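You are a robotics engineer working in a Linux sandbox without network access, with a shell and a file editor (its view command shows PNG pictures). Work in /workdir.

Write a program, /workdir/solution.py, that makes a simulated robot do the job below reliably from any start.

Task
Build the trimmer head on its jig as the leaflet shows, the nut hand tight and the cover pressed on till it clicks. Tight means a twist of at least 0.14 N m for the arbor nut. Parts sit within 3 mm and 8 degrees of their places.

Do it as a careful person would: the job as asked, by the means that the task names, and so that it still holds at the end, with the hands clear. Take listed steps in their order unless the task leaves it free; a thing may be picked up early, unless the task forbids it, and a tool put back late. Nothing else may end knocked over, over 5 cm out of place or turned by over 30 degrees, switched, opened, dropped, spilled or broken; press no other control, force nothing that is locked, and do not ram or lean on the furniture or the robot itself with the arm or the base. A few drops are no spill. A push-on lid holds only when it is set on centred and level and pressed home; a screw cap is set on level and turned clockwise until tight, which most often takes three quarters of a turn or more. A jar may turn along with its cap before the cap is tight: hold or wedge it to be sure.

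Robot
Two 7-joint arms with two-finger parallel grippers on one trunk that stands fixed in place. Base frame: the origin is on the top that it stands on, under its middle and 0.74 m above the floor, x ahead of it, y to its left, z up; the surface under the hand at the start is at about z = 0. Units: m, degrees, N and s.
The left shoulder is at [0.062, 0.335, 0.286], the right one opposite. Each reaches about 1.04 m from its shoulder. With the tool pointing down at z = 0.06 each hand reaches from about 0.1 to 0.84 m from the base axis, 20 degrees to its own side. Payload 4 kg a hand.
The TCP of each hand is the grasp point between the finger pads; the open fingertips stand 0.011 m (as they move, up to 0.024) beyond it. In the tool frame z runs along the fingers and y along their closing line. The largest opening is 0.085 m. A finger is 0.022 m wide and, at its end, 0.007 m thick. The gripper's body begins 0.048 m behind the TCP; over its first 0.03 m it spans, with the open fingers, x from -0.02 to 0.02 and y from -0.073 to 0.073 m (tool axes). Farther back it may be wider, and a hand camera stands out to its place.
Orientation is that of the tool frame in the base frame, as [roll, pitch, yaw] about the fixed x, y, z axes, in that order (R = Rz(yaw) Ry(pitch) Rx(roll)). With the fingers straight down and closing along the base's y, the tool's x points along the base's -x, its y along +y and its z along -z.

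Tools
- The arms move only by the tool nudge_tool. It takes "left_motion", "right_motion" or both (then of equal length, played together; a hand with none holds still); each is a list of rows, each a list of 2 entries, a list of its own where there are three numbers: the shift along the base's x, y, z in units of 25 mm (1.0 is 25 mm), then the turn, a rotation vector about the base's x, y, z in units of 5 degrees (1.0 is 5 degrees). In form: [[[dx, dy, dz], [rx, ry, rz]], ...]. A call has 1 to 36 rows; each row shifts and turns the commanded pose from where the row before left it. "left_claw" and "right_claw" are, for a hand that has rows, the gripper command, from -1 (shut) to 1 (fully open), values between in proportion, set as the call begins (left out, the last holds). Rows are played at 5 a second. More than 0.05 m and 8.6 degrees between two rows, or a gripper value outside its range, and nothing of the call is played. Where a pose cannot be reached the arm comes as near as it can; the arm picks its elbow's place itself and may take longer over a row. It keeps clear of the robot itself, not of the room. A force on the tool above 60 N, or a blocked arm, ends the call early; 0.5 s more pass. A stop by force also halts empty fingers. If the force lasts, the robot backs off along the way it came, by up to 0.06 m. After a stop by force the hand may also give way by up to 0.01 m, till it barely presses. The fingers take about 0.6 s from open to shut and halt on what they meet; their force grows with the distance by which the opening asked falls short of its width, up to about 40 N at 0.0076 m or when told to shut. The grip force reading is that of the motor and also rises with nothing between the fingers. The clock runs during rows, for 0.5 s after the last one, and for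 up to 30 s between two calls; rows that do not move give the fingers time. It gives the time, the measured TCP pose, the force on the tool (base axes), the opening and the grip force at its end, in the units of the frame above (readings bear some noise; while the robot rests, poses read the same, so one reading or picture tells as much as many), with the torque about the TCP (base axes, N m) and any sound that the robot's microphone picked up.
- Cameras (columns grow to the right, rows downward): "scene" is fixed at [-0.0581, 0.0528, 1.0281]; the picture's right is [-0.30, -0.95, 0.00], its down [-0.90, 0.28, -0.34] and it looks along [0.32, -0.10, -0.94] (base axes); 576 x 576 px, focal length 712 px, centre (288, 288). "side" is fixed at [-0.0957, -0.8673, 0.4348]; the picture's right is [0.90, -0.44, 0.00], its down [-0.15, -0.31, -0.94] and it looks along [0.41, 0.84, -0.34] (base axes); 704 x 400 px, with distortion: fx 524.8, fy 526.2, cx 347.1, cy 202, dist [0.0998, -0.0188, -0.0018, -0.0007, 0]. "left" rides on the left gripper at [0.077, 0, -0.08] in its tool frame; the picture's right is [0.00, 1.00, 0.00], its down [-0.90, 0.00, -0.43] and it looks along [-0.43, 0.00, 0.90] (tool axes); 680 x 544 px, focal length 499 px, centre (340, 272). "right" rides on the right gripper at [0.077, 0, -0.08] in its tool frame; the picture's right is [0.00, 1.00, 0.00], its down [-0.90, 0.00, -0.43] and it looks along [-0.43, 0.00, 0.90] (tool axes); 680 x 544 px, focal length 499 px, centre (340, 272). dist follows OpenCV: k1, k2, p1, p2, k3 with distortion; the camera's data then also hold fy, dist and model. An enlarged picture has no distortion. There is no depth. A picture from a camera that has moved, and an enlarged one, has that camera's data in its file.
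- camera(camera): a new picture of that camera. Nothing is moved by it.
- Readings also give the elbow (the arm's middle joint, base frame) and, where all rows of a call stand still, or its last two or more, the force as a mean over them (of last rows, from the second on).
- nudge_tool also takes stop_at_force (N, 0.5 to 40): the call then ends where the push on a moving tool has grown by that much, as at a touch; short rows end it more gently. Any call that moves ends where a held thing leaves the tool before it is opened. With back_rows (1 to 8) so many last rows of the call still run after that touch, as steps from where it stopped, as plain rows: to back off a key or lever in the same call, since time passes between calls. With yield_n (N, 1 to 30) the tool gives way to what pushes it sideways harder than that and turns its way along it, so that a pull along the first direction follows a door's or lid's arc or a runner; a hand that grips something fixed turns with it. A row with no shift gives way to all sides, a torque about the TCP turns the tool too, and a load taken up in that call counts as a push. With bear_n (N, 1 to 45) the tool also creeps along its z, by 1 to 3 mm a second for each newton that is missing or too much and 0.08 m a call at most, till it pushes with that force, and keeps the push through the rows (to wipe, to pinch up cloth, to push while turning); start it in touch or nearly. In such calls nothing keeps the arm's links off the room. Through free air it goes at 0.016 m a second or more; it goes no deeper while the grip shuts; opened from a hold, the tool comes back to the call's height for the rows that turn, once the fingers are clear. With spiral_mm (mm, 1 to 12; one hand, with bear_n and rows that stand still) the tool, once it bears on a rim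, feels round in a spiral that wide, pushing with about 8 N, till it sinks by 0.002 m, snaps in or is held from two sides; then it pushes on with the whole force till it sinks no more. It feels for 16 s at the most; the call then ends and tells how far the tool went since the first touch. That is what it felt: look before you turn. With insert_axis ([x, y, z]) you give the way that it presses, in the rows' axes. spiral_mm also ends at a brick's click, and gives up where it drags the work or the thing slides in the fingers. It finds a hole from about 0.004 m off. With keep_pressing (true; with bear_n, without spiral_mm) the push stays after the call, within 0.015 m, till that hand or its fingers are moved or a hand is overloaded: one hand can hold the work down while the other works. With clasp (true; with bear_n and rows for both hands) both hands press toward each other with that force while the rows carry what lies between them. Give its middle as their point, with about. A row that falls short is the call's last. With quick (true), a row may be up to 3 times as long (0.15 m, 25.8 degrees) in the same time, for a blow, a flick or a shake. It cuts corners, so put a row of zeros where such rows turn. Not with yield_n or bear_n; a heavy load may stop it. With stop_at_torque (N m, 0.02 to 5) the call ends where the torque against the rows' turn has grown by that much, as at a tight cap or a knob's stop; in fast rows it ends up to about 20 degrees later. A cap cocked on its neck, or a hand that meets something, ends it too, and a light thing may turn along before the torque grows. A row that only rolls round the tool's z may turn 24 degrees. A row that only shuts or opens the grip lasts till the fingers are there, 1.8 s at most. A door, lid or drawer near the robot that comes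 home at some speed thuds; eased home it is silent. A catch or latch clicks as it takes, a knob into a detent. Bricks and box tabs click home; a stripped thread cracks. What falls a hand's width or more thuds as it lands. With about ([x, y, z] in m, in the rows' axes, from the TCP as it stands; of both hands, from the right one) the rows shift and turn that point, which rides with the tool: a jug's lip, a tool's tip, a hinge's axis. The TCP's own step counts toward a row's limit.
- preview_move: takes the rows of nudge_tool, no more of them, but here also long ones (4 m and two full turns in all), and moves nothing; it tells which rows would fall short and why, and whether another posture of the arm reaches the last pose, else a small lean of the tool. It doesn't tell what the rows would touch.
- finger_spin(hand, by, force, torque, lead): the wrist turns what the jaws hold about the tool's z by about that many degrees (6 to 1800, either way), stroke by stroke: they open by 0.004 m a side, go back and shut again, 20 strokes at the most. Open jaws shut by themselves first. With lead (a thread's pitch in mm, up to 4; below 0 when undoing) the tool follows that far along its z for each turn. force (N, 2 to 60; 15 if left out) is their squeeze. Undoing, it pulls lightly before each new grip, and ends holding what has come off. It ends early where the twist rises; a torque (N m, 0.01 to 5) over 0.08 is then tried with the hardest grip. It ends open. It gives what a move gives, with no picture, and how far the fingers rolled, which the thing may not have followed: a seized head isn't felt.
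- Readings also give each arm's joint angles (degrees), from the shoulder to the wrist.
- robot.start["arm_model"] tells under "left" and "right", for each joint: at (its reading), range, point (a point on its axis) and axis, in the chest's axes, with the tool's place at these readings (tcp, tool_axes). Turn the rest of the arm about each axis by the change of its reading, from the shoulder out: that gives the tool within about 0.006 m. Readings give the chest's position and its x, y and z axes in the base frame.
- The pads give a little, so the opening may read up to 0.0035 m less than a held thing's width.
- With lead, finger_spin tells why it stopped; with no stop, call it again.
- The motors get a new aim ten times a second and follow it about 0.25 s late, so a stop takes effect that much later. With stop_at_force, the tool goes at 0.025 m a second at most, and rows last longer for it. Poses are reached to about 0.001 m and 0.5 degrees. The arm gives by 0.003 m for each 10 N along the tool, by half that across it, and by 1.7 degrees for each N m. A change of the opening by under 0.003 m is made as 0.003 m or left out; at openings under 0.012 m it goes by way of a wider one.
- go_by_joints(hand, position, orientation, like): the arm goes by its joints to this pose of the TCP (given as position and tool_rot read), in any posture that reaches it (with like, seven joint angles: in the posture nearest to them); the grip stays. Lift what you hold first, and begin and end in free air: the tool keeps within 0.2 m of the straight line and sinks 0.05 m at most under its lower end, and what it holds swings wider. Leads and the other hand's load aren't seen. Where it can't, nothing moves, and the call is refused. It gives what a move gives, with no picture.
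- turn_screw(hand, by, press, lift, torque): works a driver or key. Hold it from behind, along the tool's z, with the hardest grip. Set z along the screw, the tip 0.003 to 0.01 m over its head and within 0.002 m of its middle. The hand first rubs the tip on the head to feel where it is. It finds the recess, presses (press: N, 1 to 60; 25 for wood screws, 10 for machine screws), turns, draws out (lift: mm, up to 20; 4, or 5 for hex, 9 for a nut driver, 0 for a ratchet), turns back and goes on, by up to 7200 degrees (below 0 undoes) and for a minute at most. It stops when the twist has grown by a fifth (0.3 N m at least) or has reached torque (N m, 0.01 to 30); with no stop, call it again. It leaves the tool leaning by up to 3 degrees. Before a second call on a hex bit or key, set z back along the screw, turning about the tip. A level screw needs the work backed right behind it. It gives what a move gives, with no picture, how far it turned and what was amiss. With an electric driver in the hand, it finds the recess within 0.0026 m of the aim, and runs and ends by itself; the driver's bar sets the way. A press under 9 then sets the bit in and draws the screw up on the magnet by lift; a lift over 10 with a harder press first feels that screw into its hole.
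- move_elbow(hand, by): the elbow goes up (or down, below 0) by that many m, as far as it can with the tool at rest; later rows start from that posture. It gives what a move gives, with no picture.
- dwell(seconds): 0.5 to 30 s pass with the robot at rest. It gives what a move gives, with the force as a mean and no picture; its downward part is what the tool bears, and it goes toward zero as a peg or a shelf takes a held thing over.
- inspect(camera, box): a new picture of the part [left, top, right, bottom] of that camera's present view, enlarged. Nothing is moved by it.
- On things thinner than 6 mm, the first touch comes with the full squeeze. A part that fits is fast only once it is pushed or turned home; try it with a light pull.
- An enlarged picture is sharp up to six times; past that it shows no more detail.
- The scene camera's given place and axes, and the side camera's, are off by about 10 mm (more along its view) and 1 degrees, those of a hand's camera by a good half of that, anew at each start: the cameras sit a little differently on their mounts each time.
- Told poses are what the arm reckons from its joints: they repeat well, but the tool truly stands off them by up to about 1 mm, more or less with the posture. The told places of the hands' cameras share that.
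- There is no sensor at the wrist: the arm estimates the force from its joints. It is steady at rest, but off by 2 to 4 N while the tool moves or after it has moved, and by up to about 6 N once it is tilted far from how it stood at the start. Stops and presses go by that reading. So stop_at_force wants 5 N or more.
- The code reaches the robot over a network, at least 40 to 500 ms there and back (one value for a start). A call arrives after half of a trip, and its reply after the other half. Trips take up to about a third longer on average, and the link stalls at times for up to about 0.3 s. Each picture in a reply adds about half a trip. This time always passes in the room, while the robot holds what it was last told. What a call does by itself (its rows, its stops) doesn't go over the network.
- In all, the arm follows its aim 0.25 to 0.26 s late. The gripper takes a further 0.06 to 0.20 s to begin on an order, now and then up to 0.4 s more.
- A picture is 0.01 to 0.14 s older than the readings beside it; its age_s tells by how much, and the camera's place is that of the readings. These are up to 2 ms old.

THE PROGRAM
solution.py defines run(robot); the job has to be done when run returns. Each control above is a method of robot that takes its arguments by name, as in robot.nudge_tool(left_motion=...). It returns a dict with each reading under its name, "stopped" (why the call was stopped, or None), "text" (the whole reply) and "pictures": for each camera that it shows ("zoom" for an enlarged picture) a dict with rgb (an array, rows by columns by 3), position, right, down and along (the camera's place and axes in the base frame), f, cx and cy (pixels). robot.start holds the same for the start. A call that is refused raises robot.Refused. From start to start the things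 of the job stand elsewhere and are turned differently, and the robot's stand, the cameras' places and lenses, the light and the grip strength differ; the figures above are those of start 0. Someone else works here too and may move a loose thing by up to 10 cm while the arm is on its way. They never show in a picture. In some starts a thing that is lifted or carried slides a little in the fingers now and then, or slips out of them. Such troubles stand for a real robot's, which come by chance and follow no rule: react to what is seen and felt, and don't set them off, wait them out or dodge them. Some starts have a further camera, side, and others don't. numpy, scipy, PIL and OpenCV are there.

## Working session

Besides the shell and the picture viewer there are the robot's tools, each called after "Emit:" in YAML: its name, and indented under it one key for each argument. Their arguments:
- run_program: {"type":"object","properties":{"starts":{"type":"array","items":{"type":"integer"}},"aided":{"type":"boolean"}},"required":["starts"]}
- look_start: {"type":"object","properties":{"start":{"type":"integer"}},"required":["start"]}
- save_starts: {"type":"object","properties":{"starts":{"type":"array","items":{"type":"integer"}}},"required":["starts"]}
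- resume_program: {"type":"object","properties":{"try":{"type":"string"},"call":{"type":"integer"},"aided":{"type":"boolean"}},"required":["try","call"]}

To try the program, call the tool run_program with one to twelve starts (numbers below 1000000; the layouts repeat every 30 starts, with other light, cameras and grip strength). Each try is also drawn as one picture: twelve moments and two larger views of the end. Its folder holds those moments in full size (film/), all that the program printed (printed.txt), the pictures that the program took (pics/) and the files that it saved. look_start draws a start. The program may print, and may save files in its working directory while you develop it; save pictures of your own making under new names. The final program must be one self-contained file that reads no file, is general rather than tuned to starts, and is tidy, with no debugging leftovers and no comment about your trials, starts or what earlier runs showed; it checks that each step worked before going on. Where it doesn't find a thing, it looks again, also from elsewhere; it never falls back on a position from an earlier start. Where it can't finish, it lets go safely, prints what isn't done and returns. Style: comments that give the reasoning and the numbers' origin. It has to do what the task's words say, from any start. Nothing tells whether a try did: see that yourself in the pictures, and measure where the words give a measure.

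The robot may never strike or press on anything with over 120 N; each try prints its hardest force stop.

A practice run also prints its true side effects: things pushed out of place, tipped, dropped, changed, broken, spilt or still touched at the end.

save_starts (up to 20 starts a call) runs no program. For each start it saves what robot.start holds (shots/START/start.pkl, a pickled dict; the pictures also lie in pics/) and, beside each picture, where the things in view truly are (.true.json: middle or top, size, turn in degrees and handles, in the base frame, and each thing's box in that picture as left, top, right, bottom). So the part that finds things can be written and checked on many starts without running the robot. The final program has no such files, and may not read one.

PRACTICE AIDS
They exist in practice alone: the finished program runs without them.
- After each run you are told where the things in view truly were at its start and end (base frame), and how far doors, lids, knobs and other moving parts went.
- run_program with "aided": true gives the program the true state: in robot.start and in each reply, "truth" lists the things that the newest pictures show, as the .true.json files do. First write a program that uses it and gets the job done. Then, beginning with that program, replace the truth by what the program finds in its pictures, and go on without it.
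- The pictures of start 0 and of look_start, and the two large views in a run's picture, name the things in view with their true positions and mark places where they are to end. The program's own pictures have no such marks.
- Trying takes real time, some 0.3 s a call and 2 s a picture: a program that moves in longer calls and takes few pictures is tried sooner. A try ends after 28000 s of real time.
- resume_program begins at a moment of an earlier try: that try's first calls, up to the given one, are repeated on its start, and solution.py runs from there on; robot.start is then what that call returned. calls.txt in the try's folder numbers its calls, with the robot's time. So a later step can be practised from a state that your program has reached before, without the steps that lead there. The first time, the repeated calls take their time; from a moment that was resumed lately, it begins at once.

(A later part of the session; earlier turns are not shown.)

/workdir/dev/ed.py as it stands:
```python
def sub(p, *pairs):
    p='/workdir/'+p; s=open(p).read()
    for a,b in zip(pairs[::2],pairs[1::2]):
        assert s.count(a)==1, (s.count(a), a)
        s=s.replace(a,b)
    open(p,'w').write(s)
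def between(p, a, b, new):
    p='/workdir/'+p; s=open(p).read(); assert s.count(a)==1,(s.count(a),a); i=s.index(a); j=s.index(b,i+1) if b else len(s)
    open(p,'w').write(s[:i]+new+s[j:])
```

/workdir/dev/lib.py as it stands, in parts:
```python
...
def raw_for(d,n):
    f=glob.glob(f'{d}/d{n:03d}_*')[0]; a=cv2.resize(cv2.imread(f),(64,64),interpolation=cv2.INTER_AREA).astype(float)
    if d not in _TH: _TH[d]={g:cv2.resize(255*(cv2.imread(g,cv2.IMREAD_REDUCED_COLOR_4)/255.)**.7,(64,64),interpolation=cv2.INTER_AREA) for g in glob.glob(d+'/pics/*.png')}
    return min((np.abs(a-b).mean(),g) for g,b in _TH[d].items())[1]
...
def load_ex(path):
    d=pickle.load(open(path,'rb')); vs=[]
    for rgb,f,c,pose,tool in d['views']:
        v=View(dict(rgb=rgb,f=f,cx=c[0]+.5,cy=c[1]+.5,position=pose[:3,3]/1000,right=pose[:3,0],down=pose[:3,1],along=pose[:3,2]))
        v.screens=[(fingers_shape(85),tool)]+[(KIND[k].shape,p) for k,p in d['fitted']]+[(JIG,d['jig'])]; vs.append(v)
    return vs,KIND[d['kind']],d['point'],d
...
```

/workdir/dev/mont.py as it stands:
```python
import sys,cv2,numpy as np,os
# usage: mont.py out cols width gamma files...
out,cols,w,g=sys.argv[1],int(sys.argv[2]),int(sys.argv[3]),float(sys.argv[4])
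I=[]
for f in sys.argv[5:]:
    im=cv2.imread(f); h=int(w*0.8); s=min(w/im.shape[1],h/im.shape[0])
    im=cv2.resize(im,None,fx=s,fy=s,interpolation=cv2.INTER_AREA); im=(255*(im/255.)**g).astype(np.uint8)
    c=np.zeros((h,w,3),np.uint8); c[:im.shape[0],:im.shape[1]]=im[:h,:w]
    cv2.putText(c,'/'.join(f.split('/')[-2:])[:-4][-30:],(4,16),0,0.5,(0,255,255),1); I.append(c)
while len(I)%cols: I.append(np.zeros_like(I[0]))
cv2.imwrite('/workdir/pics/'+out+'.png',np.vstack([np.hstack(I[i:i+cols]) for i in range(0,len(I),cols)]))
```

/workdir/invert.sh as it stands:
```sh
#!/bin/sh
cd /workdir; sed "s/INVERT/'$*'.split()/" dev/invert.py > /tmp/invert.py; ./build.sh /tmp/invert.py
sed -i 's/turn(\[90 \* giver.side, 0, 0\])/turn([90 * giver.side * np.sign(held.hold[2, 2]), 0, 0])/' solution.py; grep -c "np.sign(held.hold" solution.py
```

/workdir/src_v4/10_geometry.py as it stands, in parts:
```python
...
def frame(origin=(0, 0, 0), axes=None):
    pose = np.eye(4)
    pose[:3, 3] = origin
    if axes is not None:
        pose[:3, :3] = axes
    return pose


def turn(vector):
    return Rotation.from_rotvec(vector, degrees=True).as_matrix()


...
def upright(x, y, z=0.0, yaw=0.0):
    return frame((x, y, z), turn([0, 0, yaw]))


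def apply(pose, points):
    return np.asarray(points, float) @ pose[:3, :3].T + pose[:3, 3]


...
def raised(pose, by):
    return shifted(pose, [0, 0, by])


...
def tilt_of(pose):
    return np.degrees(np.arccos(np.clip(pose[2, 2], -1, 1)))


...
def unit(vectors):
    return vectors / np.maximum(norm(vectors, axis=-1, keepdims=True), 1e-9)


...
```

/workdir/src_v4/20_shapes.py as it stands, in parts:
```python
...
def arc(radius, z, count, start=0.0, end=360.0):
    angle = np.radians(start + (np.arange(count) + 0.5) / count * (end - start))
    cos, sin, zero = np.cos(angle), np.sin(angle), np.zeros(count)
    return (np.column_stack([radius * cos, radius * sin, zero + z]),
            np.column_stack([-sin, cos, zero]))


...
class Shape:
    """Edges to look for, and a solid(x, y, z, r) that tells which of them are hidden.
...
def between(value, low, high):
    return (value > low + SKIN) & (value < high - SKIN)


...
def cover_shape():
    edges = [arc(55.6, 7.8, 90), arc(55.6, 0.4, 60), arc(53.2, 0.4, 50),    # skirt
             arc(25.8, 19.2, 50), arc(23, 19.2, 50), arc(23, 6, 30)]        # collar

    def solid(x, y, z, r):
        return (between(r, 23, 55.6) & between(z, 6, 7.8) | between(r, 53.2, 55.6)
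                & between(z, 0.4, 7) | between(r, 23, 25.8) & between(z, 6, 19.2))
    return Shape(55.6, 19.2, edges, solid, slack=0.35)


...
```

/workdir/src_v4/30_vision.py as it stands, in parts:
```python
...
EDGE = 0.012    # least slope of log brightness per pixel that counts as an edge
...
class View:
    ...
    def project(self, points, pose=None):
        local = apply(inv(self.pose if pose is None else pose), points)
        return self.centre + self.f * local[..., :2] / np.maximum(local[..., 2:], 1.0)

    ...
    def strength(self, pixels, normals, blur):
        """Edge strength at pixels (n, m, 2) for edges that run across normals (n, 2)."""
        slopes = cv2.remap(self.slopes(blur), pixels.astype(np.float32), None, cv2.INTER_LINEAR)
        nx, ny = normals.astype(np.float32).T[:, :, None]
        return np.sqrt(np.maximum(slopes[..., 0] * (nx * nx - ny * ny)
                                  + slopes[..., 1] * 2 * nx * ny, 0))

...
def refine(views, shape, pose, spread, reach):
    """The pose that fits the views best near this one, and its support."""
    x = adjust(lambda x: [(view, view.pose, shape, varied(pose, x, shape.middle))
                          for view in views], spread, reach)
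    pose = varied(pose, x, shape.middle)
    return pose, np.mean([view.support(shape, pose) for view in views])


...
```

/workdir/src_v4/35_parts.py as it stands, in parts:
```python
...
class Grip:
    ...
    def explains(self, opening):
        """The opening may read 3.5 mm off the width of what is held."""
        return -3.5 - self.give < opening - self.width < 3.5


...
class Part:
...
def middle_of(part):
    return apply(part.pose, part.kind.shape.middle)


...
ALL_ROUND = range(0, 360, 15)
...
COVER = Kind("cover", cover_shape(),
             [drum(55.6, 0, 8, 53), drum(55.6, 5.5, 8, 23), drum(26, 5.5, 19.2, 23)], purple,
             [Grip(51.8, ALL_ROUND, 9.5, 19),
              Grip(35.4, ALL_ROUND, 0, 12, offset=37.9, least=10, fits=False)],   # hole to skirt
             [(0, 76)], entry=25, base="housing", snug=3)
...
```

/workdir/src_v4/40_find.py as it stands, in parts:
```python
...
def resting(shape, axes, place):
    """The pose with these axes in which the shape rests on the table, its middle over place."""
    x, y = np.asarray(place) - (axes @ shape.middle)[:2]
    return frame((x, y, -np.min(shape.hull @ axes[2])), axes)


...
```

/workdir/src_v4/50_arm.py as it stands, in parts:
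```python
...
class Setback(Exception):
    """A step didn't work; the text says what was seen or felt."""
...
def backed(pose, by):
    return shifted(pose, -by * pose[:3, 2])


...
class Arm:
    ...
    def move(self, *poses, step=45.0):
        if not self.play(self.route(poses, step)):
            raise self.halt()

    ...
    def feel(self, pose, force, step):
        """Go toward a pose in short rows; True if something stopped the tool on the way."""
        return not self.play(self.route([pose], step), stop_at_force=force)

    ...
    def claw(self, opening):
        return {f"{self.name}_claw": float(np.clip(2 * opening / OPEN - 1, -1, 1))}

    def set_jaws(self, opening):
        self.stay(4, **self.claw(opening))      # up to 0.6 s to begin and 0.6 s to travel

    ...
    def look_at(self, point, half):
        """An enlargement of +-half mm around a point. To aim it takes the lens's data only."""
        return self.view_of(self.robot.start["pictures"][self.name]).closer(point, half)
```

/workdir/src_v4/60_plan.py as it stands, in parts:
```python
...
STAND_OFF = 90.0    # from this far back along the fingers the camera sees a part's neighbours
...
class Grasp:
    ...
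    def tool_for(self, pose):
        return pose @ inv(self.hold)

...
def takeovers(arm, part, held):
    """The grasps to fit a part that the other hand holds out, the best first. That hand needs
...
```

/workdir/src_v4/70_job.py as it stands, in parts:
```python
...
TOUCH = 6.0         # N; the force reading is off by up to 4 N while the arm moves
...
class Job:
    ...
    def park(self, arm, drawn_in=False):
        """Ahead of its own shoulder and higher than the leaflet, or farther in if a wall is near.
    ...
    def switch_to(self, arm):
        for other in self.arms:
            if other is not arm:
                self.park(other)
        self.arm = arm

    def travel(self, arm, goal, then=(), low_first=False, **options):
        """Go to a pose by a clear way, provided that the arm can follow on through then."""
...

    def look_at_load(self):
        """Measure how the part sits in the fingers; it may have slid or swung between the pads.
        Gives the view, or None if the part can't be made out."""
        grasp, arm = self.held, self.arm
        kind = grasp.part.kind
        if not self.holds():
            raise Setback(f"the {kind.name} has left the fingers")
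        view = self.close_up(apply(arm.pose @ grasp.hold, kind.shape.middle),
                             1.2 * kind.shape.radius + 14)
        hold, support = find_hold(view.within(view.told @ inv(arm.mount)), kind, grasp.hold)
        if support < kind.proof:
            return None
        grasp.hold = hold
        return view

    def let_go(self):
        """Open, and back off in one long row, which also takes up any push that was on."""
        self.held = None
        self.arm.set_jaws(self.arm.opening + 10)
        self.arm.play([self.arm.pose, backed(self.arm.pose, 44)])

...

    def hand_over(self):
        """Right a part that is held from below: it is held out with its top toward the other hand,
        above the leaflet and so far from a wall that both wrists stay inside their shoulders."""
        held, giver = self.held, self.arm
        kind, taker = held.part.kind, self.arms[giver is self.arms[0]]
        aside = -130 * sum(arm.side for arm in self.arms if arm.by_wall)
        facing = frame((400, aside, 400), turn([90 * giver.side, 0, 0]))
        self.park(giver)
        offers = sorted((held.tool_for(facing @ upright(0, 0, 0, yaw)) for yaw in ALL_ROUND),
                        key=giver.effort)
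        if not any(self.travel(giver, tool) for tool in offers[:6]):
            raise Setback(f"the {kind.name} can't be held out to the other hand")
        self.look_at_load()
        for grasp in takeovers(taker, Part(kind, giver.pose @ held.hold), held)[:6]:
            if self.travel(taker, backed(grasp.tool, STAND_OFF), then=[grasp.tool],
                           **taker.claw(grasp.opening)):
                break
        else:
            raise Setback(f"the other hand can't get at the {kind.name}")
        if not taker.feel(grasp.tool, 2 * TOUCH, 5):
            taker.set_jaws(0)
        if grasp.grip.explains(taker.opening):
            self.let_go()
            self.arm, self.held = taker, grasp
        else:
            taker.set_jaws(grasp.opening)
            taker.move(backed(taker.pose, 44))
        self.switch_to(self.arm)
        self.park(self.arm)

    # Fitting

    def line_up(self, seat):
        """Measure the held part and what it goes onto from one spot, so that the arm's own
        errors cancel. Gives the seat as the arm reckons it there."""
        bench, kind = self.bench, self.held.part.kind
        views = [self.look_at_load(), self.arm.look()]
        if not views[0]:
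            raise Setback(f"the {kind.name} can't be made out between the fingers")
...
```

Emit:
run_program:
  starts: [140,141,142,143,144,145,146,147,148,149,150,151]

```text
start 140: the program ran to its end; ended at 633 s after 541 calls; force stops 0; side effects: none; picture: runs/047_start140/film.png
truly, at the start (base frame, m): head housing middle [0.149, -0.017, 0.018], turned 75.0 degrees; line eyelet middle [0.275, -0.06, 0.008], turned 164.0 degrees; line eyelet middle [0.303, -0.228, 0.008], turned -1.0 degrees; head spring middle [0.255, 0.127, 0.012], turned 162.0 degrees; wound spool middle [0.389, 0.023, 0.018], turned 51.0 degrees; bump knob middle [0.213, -0.266, 0.014], turned 90.0 degrees; arbor nut middle [0.156, 0.078, 0.008], turned -96.0 degrees; head cover middle [0.533, -0.32, 0.01], turned 61.0 degrees; leaflet middle [0.66, 0.031, 0.133], turned -95.0 degrees
truly, at the end (base frame, m): head housing middle [0.355, -0.1, 0.063], turned 90.0 degrees; line eyelet middle [0.356, -0.052, 0.073], turned 92.0 degrees; line eyelet middle [0.356, -0.148, 0.073], turned 90.0 degrees; head spring middle [0.356, -0.101, 0.061], turned 162.0 degrees; wound spool middle [0.355, -0.1, 0.071], turned 50.0 degrees; bump knob middle [0.356, -0.1, 0.091], turned 89.0 degrees; arbor nut middle [0.355, -0.1, 0.061], turned -109.0 degrees; head cover middle [0.355, -0.1, 0.086], turned 61.0 degrees
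The trimmer head is built.

start 141: the program ran to its end; ended at 604 s after 301 calls; force stops 0; side effects: none; picture: runs/047_start141/film.png
truly, at the start (base frame, m): head housing middle [0.723, -0.048, 0.018], turned -106.0 degrees; line eyelet middle [0.419, 0.098, 0.008], turned 180.0 degrees; line eyelet middle [0.563, 0.152, 0.008], turned -104.0 degrees; head spring middle [0.794, 0.182, 0.012], turned -38.0 degrees; wound spool middle [0.437, 0.008, 0.018], turned 85.0 degrees; bump knob middle [0.362, 0.167, 0.014], turned 83.0 degrees; arbor nut middle [0.422, -0.126, 0.008], turned 59.0 degrees; head cover middle [0.197, 0.055, 0.01], turned 99.0 degrees; leaflet middle [0.561, -0.295, 0.133], turned -177.0 degrees
truly, at the end (base frame, m): head housing middle [0.55, -0.005, 0.063], turned 0.0 degrees; line eyelet middle [0.503, -0.005, 0.073], turned 180.0 degrees; line eyelet middle [0.598, -0.005, 0.073], turned 179.0 degrees; head spring middle [0.551, -0.005, 0.061], turned -37.0 degrees; wound spool middle [0.55, -0.005, 0.071], turned 85.0 degrees; bump knob middle [0.551, -0.005, 0.091], turned 83.0 degrees; arbor nut middle [0.55, -0.005, 0.061], turned 59.0 degrees; head cover middle [0.55, -0.005, 0.086], turned 99.0 degrees; leaflet middle [0.561, -0.295, 0.133], turned -177.0 degrees
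The trimmer head is built.

start 142: the program ran to its end; ended at 655 s after 348 calls; force stops 0; side effects: none; picture: runs/047_start142/film.png
truly, at the start (base frame, m): head housing middle [0.315, 0.075, 0.018], turned -63.0 degrees; line eyelet middle [0.153, 0.164, 0.008], turned 52.0 degrees; line eyelet middle [0.397, -0.428, 0.008], turned 59.0 degrees; head spring middle [0.147, -0.04, 0.012], turned 170.0 degrees; wound spool middle [0.109, -0.205, 0.018], turned -177.0 degrees; bump knob middle [0.299, -0.176, 0.014], turned 150.0 degrees; arbor nut middle [0.216, 0.215, 0.008], turned -169.0 degrees; head cover middle [0.341, -0.341, 0.01], turned 178.0 degrees; leaflet middle [0.526, -0.022, 0.133], turned -82.0 degrees
truly, at the end (base frame, m): head housing middle [0.305, -0.05, 0.063], turned -90.0 degrees; line eyelet middle [0.304, -0.002, 0.073], turned -91.0 degrees; line eyelet middle [0.305, -0.098, 0.073], turned 90.0 degrees; head spring middle [0.304, -0.05, 0.061], turned 180.0 degrees; wound spool middle [0.304, -0.05, 0.071], turned -174.0 degrees; bump knob middle [0.305, -0.05, 0.091], turned 162.0 degrees; arbor nut middle [0.305, -0.05, 0.061], turned -168.0 degrees; head cover middle [0.305, -0.05, 0.086], turned 178.0 degrees
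Trying again, as the part has slipped from the right hand.
Trying again, as the part has slipped from the left hand.
The trimmer head is built.

start 143: the program ran to its end; ended at 599 s after 309 calls; force stops 0; side effects: none; picture: runs/047_start143/film.png
truly, at the start (base frame, m): head housing middle [0.63, 0.203, 0.018], turned -120.0 degrees; line eyelet middle [0.31, 0.045, 0.008], turned -34.0 degrees; line eyelet middle [0.403, 0.072, 0.008], turned -152.0 degrees; head spring middle [0.868, -0.044, 0.012], turned -88.0 degrees; wound spool middle [0.373, 0.197, 0.018], turned -112.0 degrees; bump knob middle [0.448, -0.052, 0.014], turned 64.0 degrees; arbor nut middle [0.508, 0.128, 0.008], turned -7.0 degrees; head cover middle [0.29, -0.205, 0.01], turned 155.0 degrees; leaflet middle [0.639, -0.285, 0.133], turned 177.0 degrees
truly, at the end (base frame, m): head housing middle [0.55, -0.005, 0.063], turned -179.0 degrees; line eyelet middle [0.503, -0.007, 0.073], turned 1.0 degrees; line eyelet middle [0.598, -0.004, 0.073], turned -179.0 degrees; head spring middle [0.551, -0.005, 0.061], turned -88.0 degrees; wound spool middle [0.551, -0.006, 0.071], turned -111.0 degrees; bump knob middle [0.551, -0.005, 0.091], turned 65.0 degrees; arbor nut middle [0.55, -0.005, 0.061], turned -18.0 degrees; head cover middle [0.55, -0.005, 0.086], turned 155.0 degrees; leaflet middle [0.639, -0.285, 0.133], turned 177.0 degrees
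Trying again, as the nut is no longer under the hand.
The trimmer head is built.

start 144: the program ran to its end; ended at 666 s after 343 calls; force stops 0; side effects: none; picture: runs/047_start144/film.png
truly, at the start (base frame, m): head housing middle [0.624, 0.235, 0.018], turned 67.0 degrees; line eyelet middle [0.605, -0.027, 0.008], turned -53.0 degrees; line eyelet middle [0.239, -0.033, 0.008], turned -66.0 degrees; head spring middle [0.678, 0.043, 0.012], turned -85.0 degrees; wound spool middle [0.196, 0.205, 0.018], turned 115.0 degrees; bump knob middle [0.41, 0.189, 0.014], turned -165.0 degrees; arbor nut middle [0.552, 0.034, 0.008], turned 58.0 degrees; head cover middle [0.215, -0.193, 0.01], turned 5.0 degrees; leaflet middle [0.563, -0.283, 0.133], turned 172.0 degrees
truly, at the end (base frame, m): head housing middle [0.45, -0.005, 0.063], turned 1.0 degrees; line eyelet middle [0.498, -0.004, 0.073], turned 1.0 degrees; line eyelet middle [0.402, -0.006, 0.073], turned 1.0 degrees; head spring middle [0.45, -0.005, 0.061], turned -80.0 degrees; wound spool middle [0.45, -0.005, 0.071], turned 120.0 degrees; bump knob middle [0.451, -0.005, 0.091], turned -179.0 degrees; arbor nut middle [0.45, -0.005, 0.061], turned -155.0 degrees; head cover middle [0.45, -0.005, 0.086], turned 5.0 degrees; leaflet middle [0.563, -0.283, 0.133], turned 172.0 degrees
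Trying again, as the housing is no longer under the hand.
Trying again, as the part has slipped from the right hand.
Trying again, as the part has slipped from the right hand.
The trimmer head is built.

start 145: the program ran to its end; ended at 816 s after 443 calls; force stops 0; side effects: none; picture: runs/047_start145/film.png
truly, at the start (base frame, m): head housing middle [0.136, 0.161, 0.018], turned -130.0 degrees; line eyelet middle [0.112, -0.246, 0.008], turned -40.0 degrees; line eyelet middle [0.39, -0.181, 0.008], turned 46.0 degrees; head spring middle [0.204, 0.319, 0.012], turned -109.0 degrees; wound spool middle [0.257, -0.06, 0.018], turned -157.0 degrees; bump knob middle [0.101, -0.144, 0.014], turned 36.0 degrees; arbor nut middle [0.301, 0.147, 0.008], turned 80.0 degrees; head cover middle [0.282, -0.296, 0.01], turned 83.0 degrees; leaflet middle [0.558, 0.167, 0.133], turned -96.0 degrees
truly, at the end (base frame, m): head housing middle [0.256, 0.05, 0.063], turned -89.0 degrees; line eyelet middle [0.255, 0.098, 0.073], turned 91.0 degrees; line eyelet middle [0.256, 0.002, 0.073], turned 91.0 degrees; head spring middle [0.256, 0.05, 0.061], turned -108.0 degrees; wound spool middle [0.256, 0.05, 0.071], turned -156.0 degrees; bump knob middle [0.256, 0.049, 0.091], turned 38.0 degrees; arbor nut middle [0.255, 0.05, 0.061], turned 72.0 degrees; head cover middle [0.256, 0.05, 0.086], turned 83.0 degrees; leaflet middle [0.558, 0.167, 0.133], turned -96.0 degrees
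The trimmer head is built.

start 146: the program ran to its end; ended at 828 s after 420 calls; force stops 0; side effects: none; picture: runs/047_start146/film.png
truly, at the start (base frame, m): head housing middle [0.405, 0.192, 0.018], turned -28.0 degrees; line eyelet middle [0.38, 0.058, 0.008], turned 47.0 degrees; line eyelet middle [0.211, -0.222, 0.008], turned 74.0 degrees; head spring middle [0.158, 0.094, 0.012], turned 90.0 degrees; wound spool middle [0.323, -0.089, 0.018], turned 12.0 degrees; bump knob middle [0.27, 0.149, 0.014], turned 5.0 degrees; arbor nut middle [0.288, 0.24, 0.008], turned -133.0 degrees; head cover middle [0.519, -0.173, 0.01], turned 100.0 degrees; leaflet middle [0.597, 0.127, 0.133], turned -91.0 degrees
truly, at the end (base frame, m): head housing middle [0.305, 0.05, 0.063], turned -90.0 degrees; line eyelet middle [0.306, 0.097, 0.073], turned -90.0 degrees; line eyelet middle [0.305, 0.002, 0.073], turned 90.0 degrees; head spring middle [0.306, 0.049, 0.061], turned 103.0 degrees; wound spool middle [0.306, 0.05, 0.071], turned 12.0 degrees; bump knob middle [0.306, 0.049, 0.091], turned -120.0 degrees; arbor nut middle [0.305, 0.05, 0.061], turned -138.0 degrees; head cover middle [0.305, 0.05, 0.086], turned 100.0 degrees; leaflet middle [0.597, 0.127, 0.133], turned -91.0 degrees
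Trying again, as the housing is no longer under the hand.
Trying again, as the part has slipped from the left hand.
Trying again, as the part has slipped from the left hand.
Trying again, as the part has slipped from the right hand.
Trying again, as the part has slipped from the right hand.
The trimmer head is built.

start 147: the program ran to its end; ended at 611 s after 271 calls; force stops 0; side effects: none; picture: runs/047_start147/film.png
truly, at the start (base frame, m): head housing middle [0.194, 0.15, 0.018], turned 75.0 degrees; line eyelet middle [0.255, -0.101, 0.008], turned -34.0 degrees; line eyelet middle [0.188, -0.106, 0.008], turned 2.0 degrees; head spring middle [0.358, 0.353, 0.012], turned -1.0 degrees; wound spool middle [0.484, -0.052, 0.018], turned -33.0 degrees; bump knob middle [0.155, -0.169, 0.014], turned 67.0 degrees; arbor nut middle [0.347, -0.066, 0.008], turned -74.0 degrees; head cover middle [0.418, -0.292, 0.01], turned 169.0 degrees; leaflet middle [0.67, 0.147, 0.133], turned -90.0 degrees
truly, at the end (base frame, m): head housing middle [0.355, 0.05, 0.063], turned 90.0 degrees; line eyelet middle [0.355, 0.098, 0.073], turned 90.0 degrees; line eyelet middle [0.355, 0.002, 0.073], turned 90.0 degrees; head spring middle [0.355, 0.05, 0.061], turned -2.0 degrees; wound spool middle [0.355, 0.05, 0.071], turned -33.0 degrees; bump knob middle [0.355, 0.05, 0.091], turned 66.0 degrees; arbor nut middle [0.355, 0.05, 0.061], turned -77.0 degrees; head cover middle [0.355, 0.05, 0.086], turned 169.0 degrees; leaflet middle [0.67, 0.147, 0.133], turned -90.0 degrees
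Trying again, as the housing is no longer under the hand.
The trimmer head is built.

start 148: the program ran to its end; ended at 588 s after 268 calls; force stops 0; side effects: none; picture: runs/047_start148/film.png
truly, at the start (base frame, m): head housing middle [0.404, 0.216, 0.018], turned 50.0 degrees; line eyelet middle [0.546, -0.258, 0.008], turned 11.0 degrees; line eyelet middle [0.177, 0.09, 0.008], turned 92.0 degrees; head spring middle [0.145, 0.212, 0.012], turned -118.0 degrees; wound spool middle [0.221, -0.057, 0.018], turned -152.0 degrees; bump knob middle [0.098, -0.185, 0.014], turned 74.0 degrees; arbor nut middle [0.145, 0.038, 0.008], turned -39.0 degrees; head cover middle [0.376, -0.159, 0.01], turned -36.0 degrees; leaflet middle [0.617, 0.112, 0.133], turned -92.0 degrees
truly, at the end (base frame, m): head housing middle [0.355, 0.0, 0.063], turned 90.0 degrees; line eyelet middle [0.354, -0.048, 0.073], turned 90.0 degrees; line eyelet middle [0.354, 0.048, 0.073], turned 89.0 degrees; head spring middle [0.355, 0.0, 0.061], turned -118.0 degrees; wound spool middle [0.355, 0.0, 0.071], turned -151.0 degrees; bump knob middle [0.355, -0.001, 0.091], turned 74.0 degrees; arbor nut middle [0.355, 0.0, 0.061], turned -47.0 degrees; head cover middle [0.355, 0.0, 0.086], turned -36.0 degrees; leaflet middle [0.617, 0.112, 0.133], turned -92.0 degrees
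The trimmer head is built.

start 149: the program ran to its end; ended at 644 s after 311 calls; force stops 0; side effects: none; picture: runs/047_start149/film.png
truly, at the start (base frame, m): head housing middle [0.588, 0.136, 0.018], turned 97.0 degrees; line eyelet middle [0.284, -0.032, 0.008], turned -155.0 degrees; line eyelet middle [0.563, 0.034, 0.008], turned -37.0 degrees; head spring middle [0.646, 0.014, 0.012], turned -114.0 degrees; wound spool middle [0.422, -0.126, 0.018], turned -88.0 degrees; bump knob middle [0.244, 0.202, 0.014], turned -45.0 degrees; arbor nut middle [0.292, 0.119, 0.008], turned -138.0 degrees; head cover middle [0.226, -0.129, 0.01], turned -170.0 degrees; leaflet middle [0.528, -0.299, 0.133], turned -175.0 degrees
truly, at the end (base frame, m): head housing middle [0.45, -0.005, 0.063], turned -180.0 degrees; line eyelet middle [0.402, -0.005, 0.073], turned -180.0 degrees; line eyelet middle [0.498, -0.005, 0.073], turned 0.0 degrees; head spring middle [0.45, -0.005, 0.061], turned -114.0 degrees; wound spool middle [0.449, -0.006, 0.071], turned -88.0 degrees; bump knob middle [0.45, -0.005, 0.091], turned -44.0 degrees; arbor nut middle [0.45, -0.005, 0.061], turned -137.0 degrees; head cover middle [0.45, -0.005, 0.086], turned -170.0 degrees; leaflet middle [0.528, -0.299, 0.133], turned -175.0 degrees
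The trimmer head is built.

start 150: the program ran to its end; ended at 788 s after 404 calls; force stops 0; side effects: none; picture: runs/047_start150/film.png
truly, at the start (base frame, m): head housing middle [0.246, 0.149, 0.018], turned 158.0 degrees; line eyelet middle [0.215, -0.301, 0.008], turned 174.0 degrees; line eyelet middle [0.383, 0.088, 0.008], turned 132.0 degrees; head spring middle [0.143, 0.293, 0.012], turned -135.0 degrees; wound spool middle [0.376, -0.213, 0.018], turned 178.0 degrees; bump knob middle [0.018, -0.218, 0.014], turned 175.0 degrees; arbor nut middle [0.217, -0.06, 0.008], turned -58.0 degrees; head cover middle [0.334, -0.405, 0.01], turned -83.0 degrees; leaflet middle [0.606, -0.108, 0.133], turned -91.0 degrees
truly, at the end (base frame, m): head housing middle [0.305, -0.1, 0.063], turned -90.0 degrees; line eyelet middle [0.305, -0.149, 0.073], turned -90.0 degrees; line eyelet middle [0.305, -0.053, 0.073], turned 89.0 degrees; head spring middle [0.305, -0.101, 0.061], turned -125.0 degrees; wound spool middle [0.305, -0.1, 0.071], turned -176.0 degrees; bump knob middle [0.305, -0.101, 0.091], turned -140.0 degrees; arbor nut middle [0.305, -0.1, 0.061], turned -78.0 degrees; head cover middle [0.305, -0.1, 0.086], turned -82.0 degrees; leaflet middle [0.606, -0.108, 0.133], turned -91.0 degrees
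Trying again, as the part has slipped from the left hand.
Trying again, as the part has slipped from the right hand.
The trimmer head is built.

start 151: the program ran to its end; ended at 878 s after 435 calls; force stops 0; side effects: none; picture: runs/047_start151/film.png
truly, at the start (base frame, m): head housing middle [0.723, -0.032, 0.018], turned 120.0 degrees; line eyelet middle [0.479, -0.07, 0.008], turned 38.0 degrees; line eyelet middle [0.305, 0.093, 0.008], turned -122.0 degrees; head spring middle [0.687, 0.134, 0.012], turned -149.0 degrees; wound spool middle [0.388, 0.154, 0.018], turned -5.0 degrees; bump knob middle [0.579, 0.221, 0.014], turned -27.0 degrees; arbor nut middle [0.534, 0.151, 0.008], turned -84.0 degrees; head cover middle [0.197, 0.008, 0.01], turned 67.0 degrees; leaflet middle [0.63, -0.226, 0.133], turned 178.0 degrees
truly, at the end (base frame, m): head housing middle [0.55, -0.005, 0.063], turned 180.0 degrees; line eyelet middle [0.598, -0.005, 0.073], turned 0.0 degrees; line eyelet middle [0.503, -0.005, 0.073], turned -180.0 degrees; head spring middle [0.55, -0.005, 0.061], turned -148.0 degrees; wound spool middle [0.549, -0.005, 0.071], turned -7.0 degrees; bump knob middle [0.55, -0.005, 0.091], turned -28.0 degrees; arbor nut middle [0.55, -0.005, 0.061], turned -92.0 degrees; head cover middle [0.55, -0.005, 0.086], turned -51.0 degrees; leaflet middle [0.63, -0.226, 0.133], turned 178.0 degrees
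Trying again, as the housing is no longer under the hand.
Trying again, as the part has slipped from the right hand.
Trying again, as the part has slipped from the left hand.
The trimmer head is built.
```

```bash
cd /workdir; python3 dev/sm.py 047 | sed 's/<[0-9]*:leaflet[^>]*loose/</'
```

```text
047_start140  < 7> hou:r4 | nut:r7 | eye:l8 | eye:r117 eye:r7 SP | spr:r4 | spo:l8 |~~~ kno:l111 kno:l5 | cov:r8 *snap* |
047_start141  < 8> hou:r10 | nut:r7 | eye:l7 | eye:r8 | spr:l109 spr:l4 | spo:l8 | kno:l4 | cov:r8 *snap* |
047_start142  < 8> hou:l4 L.61 | nut:r19 [67:the part has slipped from the right hand] x1/.72v82 nut:r20 | eye:r7 | eye:r21 | spr:l4 |~~~ spo:l34 | kno:l4 [225:the part has slipped from the left hand] x1/.85v76 kno:l5 SP | cov:r20 *snap* |
047_start143  < 8> hou:l4 | nut:l7 [62:the nut is no longer under the hand] nut:l7 | eye:r7 | eye:l8 | spr:r119 spr:r13 | spo:r8 | kno:r4 | cov:l8 *snap* |
047_start144  < 8> hou:l4 [36:the housing is no longer under the hand] hou:l4 | nut:l7 | eye:r7 | eye:r8 | spr:l12 | spo:r22 [177:the part has slipped from the right hand] x0/.83v81 spo:r22 | kno:r4 [226:the part has slipped from the right hand] x11/.86v85 kno:r9 SP | cov:l15 *snap* |
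047_start145  < 8> hou:r4 | nut:r8 | eye:l7 | eye:l121 eye:l8 |~~~ spr:r113 spr:r5 | spo:r8 | kno:l15 SP | cov:l15 *snap* |
047_start146  < 8> hou:l4 [32:the housing is no longer under the hand] hou:l4 L.64 | nut:r7 | eye:l20 [104:the part has slipped from the left hand] eye:l8 | eye:l142 [145:the part has slipped from the left hand] x91/.67v71 eye:l144 eye:r8 SP | spr:r4 [210:the part has slipped from the right hand] spr:l4 | spo:r8 | kno:r4 [278:the part has slipped from the right hand] x180/.95v75 kno:r155 L.64 | cov:r8 *snap* |
047_start147  < 8> hou:r4 [30:the housing is no longer under the hand] hou:r4 | nut:r7 | eye:l7 | eye:l8 | spr:l12 | spo:l8 | kno:l16 | cov:r8 *snap* |
047_start148  < 8> hou:r4 SP | nut:r7 | eye:r8 | eye:r8 | spr:r27 | spo:l8 | kno:l28 | cov:r8 *snap* |
047_start149  < 8> hou:l4 | nut:r7 SP | eye:l7 L.64 | eye:r8 | spr:l6 | spo:r8 | kno:r7 | cov:l8 *snap* |
047_start150  < 7> hou:r4 | nut:r30 | eye:r7 | eye:l29 | spr:r114 spr:r115 spr:r5 | spo:l8 [202:the part has slipped from the left hand] spo:l8 SP |~~~ kno:l33~~ kno:l34 | cov:r22 *thud* [278:the part has slipped from the right hand] cov:l9 *snap* |
047_start151  < 8> hou:r11 [36:the housing is no longer under the hand] hou:l116 hou:l4 | nut:l7 | eye:l7 SP | eye:l107 eye:l7 SP | spr:l6 | spo:l8 | kno:l4 | cov:r8 *thud* [261:the part has slipped from the right hand] x179/.51v26v29 cov:l8 x179/.71v34v81 cov:r155 L.30 L.40 L.35 SP [322:the part has slipped from the left hand] x0/.74v66 cov:l24 *snap* |
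```

```bash
cd /workdir && sed -n '285,323p' runs/047_start151/log.txt | cut -c1-190
```

```text
scan cov(129,-19)0.58 cov(130,-19)0.51 -> ['cov'] 0.3s #60
. l 696.0 travel/cruise [170. 4.6 139.2] h-150 t20 F [-0. 2. 1.] w84.8 J[ 4 50 -81 120 42 50 44] E-18
. l 700.8 travel/cruise [170.4 -42.8 139.6] h-30 t20 F [ 0. 3. -1.] w84.8 J[ 41 40 -37 96 10 66 -50] E-174
examine cover [129.8 -19.4 9.6] -> [130.2 -19.4 7.8] tilt 179 14s 0.71 #61 #62
. l 718.2 travel/cruise [170.7 4.3 139.5] h30 t20 F [-1. 1. -2.] w84.8 J[ 30 24 -30 121 -12 40 -79] E-85
verify 0.34 #63
. l 723.5 travel/cruise [130.4 -67.8 139.5] h-90 t20 F [ 1. 2. -1.] w84.8 J[ 56 47 -46 88 29 80 -18] E-253
verify 0.81 #64
. l 738.1 travel/cruise [497.9 319.5 441.3] h0 t0 F [-2. 0. -2.] w84.8 J[-12 19 -21 60 7 102 -7] E28
. r 741.8 travel/cruise [165.2 -10.4 115.4] h105 t0 F [-3. 1. -1.] w52.1 J[ 53 23 -24 122 16 38 16] E-133
grasp cover right cost 155 open 51 width 35.4 [ 0. -37.9 8. ]
scan covF(132,-20)0.44 -> ['cov'] 0.1s #65
. r 745.7 add/feel [168.6 -11.2 47. ] h104 t0 F [-2. 1. -1.] w52.1
fit take cover [ 130.8 -20.3 17.5 -179.5 -0.3 -90.6] 0.47 #66
. r 747.0 settle/move [167.4 -10.3 47.3] h104 t0 F [-2. 2. -2.] w52.1
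. r 748.7 add/feel [167.6 -11.4 25.1] h104 t0 F [-2. 0. -1.] w52.1
. r 750.5 set_jaws/stay [167.8 -11.3 25.4] h104 t0 F [-2. 0. -1.] w35.1
. r 752.3 add/move [167.9 -10.8 70.4] h104 t0 F [-2. 0. -2.] w34.8
. r 757.6 travel/cruise [ 499.5 -235.1 439.8] h-0 t0 F [-4. 1. -3.] w34.8 J[ 15 20 4 58 -2 103 -11] E-36
. r 761.7 travel/cruise [410.2 121.4 362.8] h15 t90 F [-2. -2. -2.] w34.0 J[ 9 35 -18 118 -108 70 82] E-37
load [ 0.6 38.3 -7.6 -179.7 0.2 165.1] 0.30 #67
. l 766.2 travel/cruise [401.9 248.5 399. ] h15 t90 F [-1. 1. -6.] w68.0 J[-52 34 -26 110 -58 98 35] E184
. l 770.5 hand_over/feel [400.3 159.2 398.3] h15 t90 F [-2. 3. -4.] w68.0
. l 772.3 set_jaws/stay [400.8 160.9 398.3] h15 t90 F [-1. 6. -5.] w52.4
. r 774.0 set_jaws/stay [410.1 121.5 363.1] h15 t90 F [-2. -4. -2.] w44.8
. r 774.9 hand_over/let_go [409.5 77.3 363.2] h15 t90 F [-1. -4. -1.] w44.8
. r 779.4 travel/cruise [ 500.3 -234.3 439.1] h-0 t0 F [-4. 1. -0.] w44.8 J[ 14 20 3 58 -1 102 -11] E-34
. l 783.1 travel/cruise [498. 315.5 441. ] h-0 t1 F [-1. 0. -1.] w52.4 J[-12 20 -23 59 8 102 -8] E29
load [ 0.5 -1.5 -34.4 0.6 -1.7 165. ] 0.40 #68
. l 788.8 travel/cruise [547.7 -3.3 149.5] h-0 t2 F [-0. 1. -1.] w52.4 J[ 24 47 -23 69 19 66 -46] E-122
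load [ 0.5 -1.8 -34.4 0.6 -2.3 165. ] 0.35 #69
seat [-0.6 -0. -0. 0. 0. -0. ]
. l 791.0 settle/move [547.5 -2.1 138.5] h-0 t2 F [ 1. 1. -2.] w52.4
. l 792.0 settle/move [546.6 -3.3 137.5] h-0 t2 F [ 0. 1. -0.] w52.4
. l 792.9 settle/move [547. -3.2 138.7] h-1 t3 F [ 1. 2. -3.] w52.4
. l 796.2 lower/feel [547.6 -3.4 117.1] h-0 t3 F [-1. 2. 2.] w52.4 {'stopped': 'touch'}
. l 806.6 lower/stay [555.5 -0.3 128.1] h-0 t2 F [-1. 4. 2.] w0.0 {'stopped': 'stopped in row 3 (left hand): the held thing left the tool; the commanded pose is now the measured one', 'the l
SETBACK lower the part has slipped from the left hand
SETBACK add the part has slipped from the left hand
```

```bash
cd /workdir && d=runs/047_start151; python3 dev/mont.py m 3 500 1 $d/d061* $d/d063* $d/d066* $d/d067* $d/d068* $d/d069*
```

```text
(no output)
```

View /workdir/pics/m.png

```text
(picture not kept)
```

```bash
cd /workdir && cat > /tmp/t7.py <<'E'
exec(open('/workdir/dev/lib.py').read())
import subprocess
want=sys.argv[1]; V=[]
for d in sorted(glob.glob('runs/04[4-7]*')):
    for l in open(d+'/log.txt'):
        w=l.split()
        if w and w[0]=='examine' and w[1]==want and int(w[-5])>174:
            vs,k,pt,_=load_ex(f'{d}/ex{int(w[-1][1:]):03d}.pkl'); m=np.array(re.findall(r'-?[0-9.]+',l.split('->')[1].split(']')[0]),float)
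            p=resting(k.shape,turn([180,0,0]),m[:2]); p,s=refine(vs,k.shape,p,[2,2,0,0,0,0],1.5); q,s2=refine(vs,k.shape,p,[2,2,2,2,2,0],1.5)
            print(d,m,w[-3],'flat %.2f free %.2f dz %.1f'%(s,s2,q[2,3]-p[2,3])); V+=[(v,p) for v in vs]
R=np.arange(8,k.shape.radius+3,.1); Z=np.arange(-3,k.shape.height+3,.25); S=np.zeros((len(Z),len(R)))
a=np.radians(np.arange(0,360,4)); 
for v,p in V:
    for i,z in enumerate(Z):
        P=np.stack([np.outer(np.cos(a),R),np.outer(np.sin(a),R),np.full((len(a),len(R)),z)],-1); px=v.project(apply(p,P))
        n=unit((np.roll(px,-1,0)-np.roll(px,1,0))[:,len(R)//2,::-1]*[1,-1]); pw=v.strength(px,n,1.0); S[i]+=(pw/(pw+3*EDGE)).mean(0)/len(V)
pk=(S>=cv2.dilate(S,np.ones((9,9))))
for j in np.argsort(-(S*pk).ravel())[:10]: i,c=divmod(j,len(R)); print('r %.1f z %.2f %.2f'%(R[c],Z[i],S[i,c]))
E
python3 /tmp/t7.py cover
```

```text
runs/044_start41 [ 459.8 -135.     8.1] 0.76 flat 0.48 free 0.75 dz -1.5
runs/046_start114 [239.3 106.8   8.9] 0.54 flat 0.45 free 0.56 dz -0.6
runs/046_start38 [ 232.3 -143.8    7.7] 0.59 flat 0.39 free 0.57 dz -1.7
runs/047_start151 [130.9 -22.4   6.6] 0.51 flat 0.28 free 0.41 dz -1.6
runs/047_start151 [130.2 -19.4   7.8] 0.71 flat 0.51 free 0.70 dz -1.8
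r 53.6 z 3.25 0.69
r 53.4 z 5.25 0.67
r 55.2 z 1.25 0.65
r 55.0 z 9.25 0.64
r 23.7 z 6.00 0.63
r 56.4 z 5.75 0.60
r 51.8 z -1.50 0.59
r 57.7 z 10.50 0.57
r 18.8 z 14.50 0.48
r 25.1 z 22.00 0.46
```

```bash
cd /workdir && sed -i 's/V+=\[(v,p) for v in vs\]/V+=[(v,resting(k.shape,turn([180,0,0]),apply(q,k.shape.middle)[:2])) for v in vs if s2>.5]/' /tmp/t7.py && python3 /tmp/t7.py cover | tail -10; python3 - <<'E'
exec(open('/workdir/dev/lib.py').read())
d='runs/047_start151'; f=raw_for(d,66); g=raw_for(d,63); print(f,g)
a=cv2.imread(f)[130:400,60:420]; b=cv2.imread(g)[110:380,170:530]
cv2.imwrite('pics/m.png',(255*(cv2.resize(np.hstack([a,b]),None,fx=2,fy=2)/255.)**.55).astype(np.uint8))
E
```

```text
r 53.6 z 3.50 0.73
r 55.3 z 1.00 0.70
r 52.8 z 6.00 0.68
r 55.1 z 9.75 0.67
r 23.9 z 5.50 0.66
r 56.7 z 6.00 0.63
r 52.1 z -1.75 0.63
r 57.8 z 10.50 0.60
r 51.5 z 0.50 0.59
r 50.8 z -2.75 0.58
runs/047_start151/pics/403_zoom.png runs/047_start151/pics/393_zoom.png
```

View /workdir/pics/m.png

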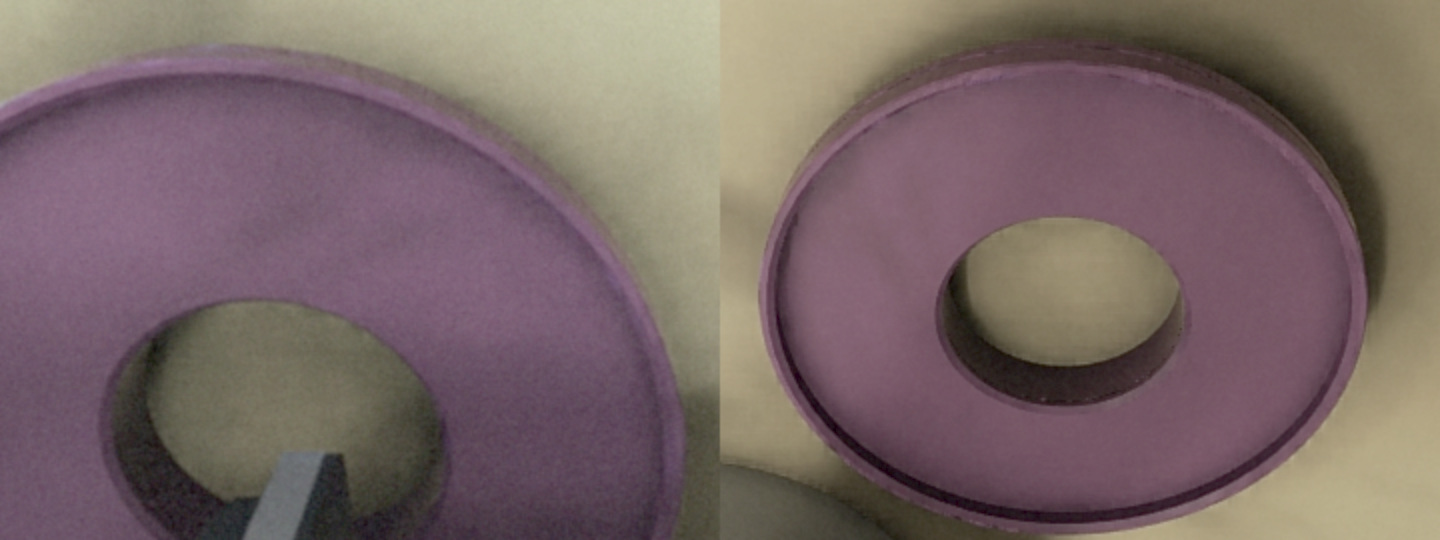

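```bash
cd /workdir && cat > /tmp/t8.py <<'E'
exec(open('/workdir/dev/lib.py').read())
D=[]
for d in sorted(glob.glob('runs/04[4-7]*')):
    for l in open(d+'/log.txt'):
        w=l.split()
        if w and w[0]=='examine' and w[1]=='cover' and not 5<int(w[-5])<174:
            vs,k,pt,_=load_ex(f'{d}/ex{int(w[-1][1:]):03d}.pkl'); m=np.array(re.findall(r'-?[0-9.]+',l.split('->')[1].split(']')[0]),float)
            D.append((vs,raised(resting(k.shape,turn([180*(int(w[-5])>90),0,0]),m[:2]),(m[2]-9.6)*(m[2]>20))))
old=COVER.shape
for ro,zo,ri,zi,rh,zh in [(55.6,.4,53.2,.4,23,6),(55.6,.4,52.2,.4,23,6),(55.4,.8,52.4,.8,23,6.5),(55.3,1.2,52.6,1.2,23,6.8),(55.4,1.6,52.8,1.6,23,7),(55.1,.4,52.2,.4,23,6.5)]:
    sh=Shape(55.6,19.2,[arc(55.6,7.8,90),arc(ro,zo,60),arc(ri,zi,50),arc(25.8,19.2,50),arc(23,19.2,50),arc(rh,zh,30)],old.solid,slack=.35); o=[]
    for vs,p in D:
        q,s2=refine(vs,sh,p,[2,2,2,2,2,0],1.5); o.append('%d:%.2f/%.2f %.1f'%(tilt_of(p),refine(vs,sh,p,[2,2,0,0,0,0],1.5)[1],s2,q[2,3]-p[2,3]))
    print((ro,zo,ri,zi,rh,zh),' | '.join(o))
E
python3 /tmp/t8.py
```

```text
(55.6, 0.4, 53.2, 0.4, 23, 6) 0:0.75/0.77 -0.0 | 180:0.48/0.75 -1.5 | 180:0.45/0.56 -0.6 | 180:0.39/0.58 -1.7 | 180:0.28/0.46 -2.8 | 180:0.51/0.70 -1.8 | 0:0.72/0.73 0.4
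(55.6, 0.4, 52.2, 0.4, 23, 6) 0:0.75/0.77 -0.0 | 180:0.46/0.61 -0.9 | 180:0.55/0.62 -0.3 | 180:0.39/0.56 -1.2 | 180:0.33/0.49 -1.8 | 180:0.51/0.69 -1.4 | 0:0.72/0.73 0.4
(55.4, 0.8, 52.4, 0.8, 23, 6.5) 0:0.77/0.76 -0.2 | 180:0.53/0.66 -0.5 | 180:0.61/0.73 0.4 | 180:0.51/0.60 -0.8 | 180:0.26/0.54 -1.4 | 180:0.60/0.73 -0.8 | 0:0.72/0.73 0.3
(55.3, 1.2, 52.6, 1.2, 23, 6.8) 0:0.73/0.74 -0.3 | 180:0.59/0.64 -0.4 | 180:0.62/0.70 0.3 | 180:0.48/0.50 0.6 | 180:0.36/0.53 -1.6 | 180:0.60/0.73 -0.6 | 0:0.70/0.72 0.2
(55.4, 1.6, 52.8, 1.6, 23, 7) 0:0.73/0.73 -0.3 | 180:0.64/0.65 -0.3 | 180:0.61/0.68 0.4 | 180:0.45/0.53 -0.5 | 180:0.40/0.38 -0.6 | 180:0.69/0.75 -0.6 | 0:0.71/0.72 0.2
(55.1, 0.4, 52.2, 0.4, 23, 6.5) 0:0.75/0.76 -0.2 | 180:0.50/0.63 -0.6 | 180:0.62/0.66 -0.4 | 180:0.49/0.59 -1.1 | 180:0.27/0.51 -1.2 | 180:0.58/0.61 -0.7 | 0:0.70/0.72 0.3
```

```bash
cd /workdir && python3 - <<'E'
exec(open('dev/ed.py').read())
sub('src/20_shapes.py', '''    edges = [arc(55.6, 7.8, 90), arc(55.6, 0.4, 60), arc(53.2, 0.4, 50),    # skirt
             arc(25.8, 19.2, 50), arc(23, 19.2, 50), arc(23, 6, 30)]        # collar
''', '''    edges = [arc(55.6, 7.8, 90), arc(55.4, 0.8, 60), arc(52.4, 0.8, 50),    # skirt
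             arc(25.8, 19.2, 50), arc(23, 19.2, 50), arc(23, 6.5, 30)]      # collar
''', '''        return (between(r, 23, 55.6) & between(z, 6, 7.8) | between(r, 53.2, 55.6)
                & between(z, 0.4, 7) | between(r, 23, 25.8) & between(z, 6, 19.2))
''', '''        return (between(r, 23, 55.6) & between(z, 6.5, 7.8) | between(r, 52.4, 55.4)
                & between(z, 0.8, 7) | between(r, 23, 25.8) & between(z, 6.5, 19.2))
''')
between('src/70_job.py', '    def hand_over(self):', '    # Fitting', '''    def hold_out(self):
        """Turn the held part's top toward the other hand, above the leaflet and so far from a
        wall that the wrist on that side stays inside its shoulder. Gives the part there."""
        held, arm = self.held, self.arm
        aside = -130 * sum(other.side for other in self.arms if other.by_wall)
        facing = frame((400, aside, 400), turn([90 * arm.side, 0, 0]))
        self.park(arm)
        tools = [held.tool_for(facing @ upright(0, 0, 0, yaw)) for yaw in ALL_ROUND]
        if not any(self.travel(arm, tool) for tool in sorted(tools, key=arm.effort)[:6]):
            raise Setback(f"the {held.part.kind.name} can't be held out to the other hand")
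        self.look_at_load()
        return Part(held.part.kind, arm.pose @ held.hold)

    def hand_over(self):
        """Right a part that is held from below by taking its top with the other hand."""
        part, taker = self.hold_out(), self.arms[self.arm is self.arms[0]]
        kind = part.kind
        for grasp in takeovers(taker, part, self.held)[:6]:
            if self.travel(taker, backed(grasp.tool, STAND_OFF), then=[grasp.tool],
                           **taker.claw(grasp.opening)):
                break
        else:
            raise Setback(f"the other hand can't get at the {kind.name}")
        view = taker.look_at(middle_of(part), 1.2 * kind.shape.radius + 10)
        seen, support = refine([view], kind.shape, part.pose, [3, 3, 3, 2, 2, 2], 4)
        if support > kind.proof:
            part.pose = seen
        if not taker.feel(grasp.tool, 2 * TOUCH, 5):
            taker.set_jaws(0)
        if grasp.grip.explains(taker.opening):
            self.let_go()
            self.arm, self.held = taker, grasp
        else:
            taker.set_jaws(grasp.opening)
            taker.move(backed(taker.pose, 44))
        self.switch_to(self.arm)
        self.park(self.arm)
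        if not self.look_at_load(margin=0.15):      # it may sit askew: take it anew off the table
            self.held.fits = False

''')
sub('src/70_job.py', 'def look_at_load(self):', 'def look_at_load(self, margin=0.0):', '''        if support < kind.proof:
            return None
        grasp.hold = hold''', '''        if support < kind.proof + margin:
            return None
        grasp.hold = hold''')
E
./invert.sh spool cover; grep -n "no way" runs/047_start140/log.txt | cut -c1-210 | awk 'NR%45==1'; grep -c "no way" runs/047*/log.txt | tr '\n' ' '
```

```text
0
206:no way l 2 [ 213. -268. 27.] h-75 t0 left hand would fall short: row 4 (row 4: the arm would meet the other arm; short by 0.017 m and 2.0 degrees; another posture of the arm reaches the last pose)
251:no way l 4 [ 213. -268. 27.] h15 t0 left hand would fall short: row 7, 8, 9 (row 7: the arm would meet the other arm; short by 0.034 m and 10.0 degrees; another posture of the arm reaches the last pose)
296:no way l 2 [ 213. -268. 27.] h-90 t0 left hand would fall short: row 4 (row 4: the arm would meet the other arm; short by 0.017 m and 3.0 degrees; another posture of the arm reaches the last pose)
341:no way l 4 [ 213. -268. 27.] h180 t0 left hand would fall short: row 9, 10, 11 (row 9: the arm would meet the other arm; short by 0.029 m and 14.0 degrees; another posture of the arm reaches the last pose)
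386:no way l 2 [ 213. -268. 27.] h-150 t0 left hand would fall short: row 6 (row 6: the arm would meet the other arm; short by 0.017 m and 7.0 degrees; another posture of the arm reaches the last pose)
runs/047_start140/log.txt:200 runs/047_start141/log.txt:0 runs/047_start142/log.txt:10 runs/047_start143/log.txt:0 runs/047_start144/log.txt:0 runs/047_start145/log.txt:135 runs/047_start146/log.txt:0 runs/047_start147/log.txt:0 runs/047_start148/log.txt:0 runs/047_start149/log.txt:0 runs/047_start150/log.txt:7 runs/047_start151/log.txt:0 
```

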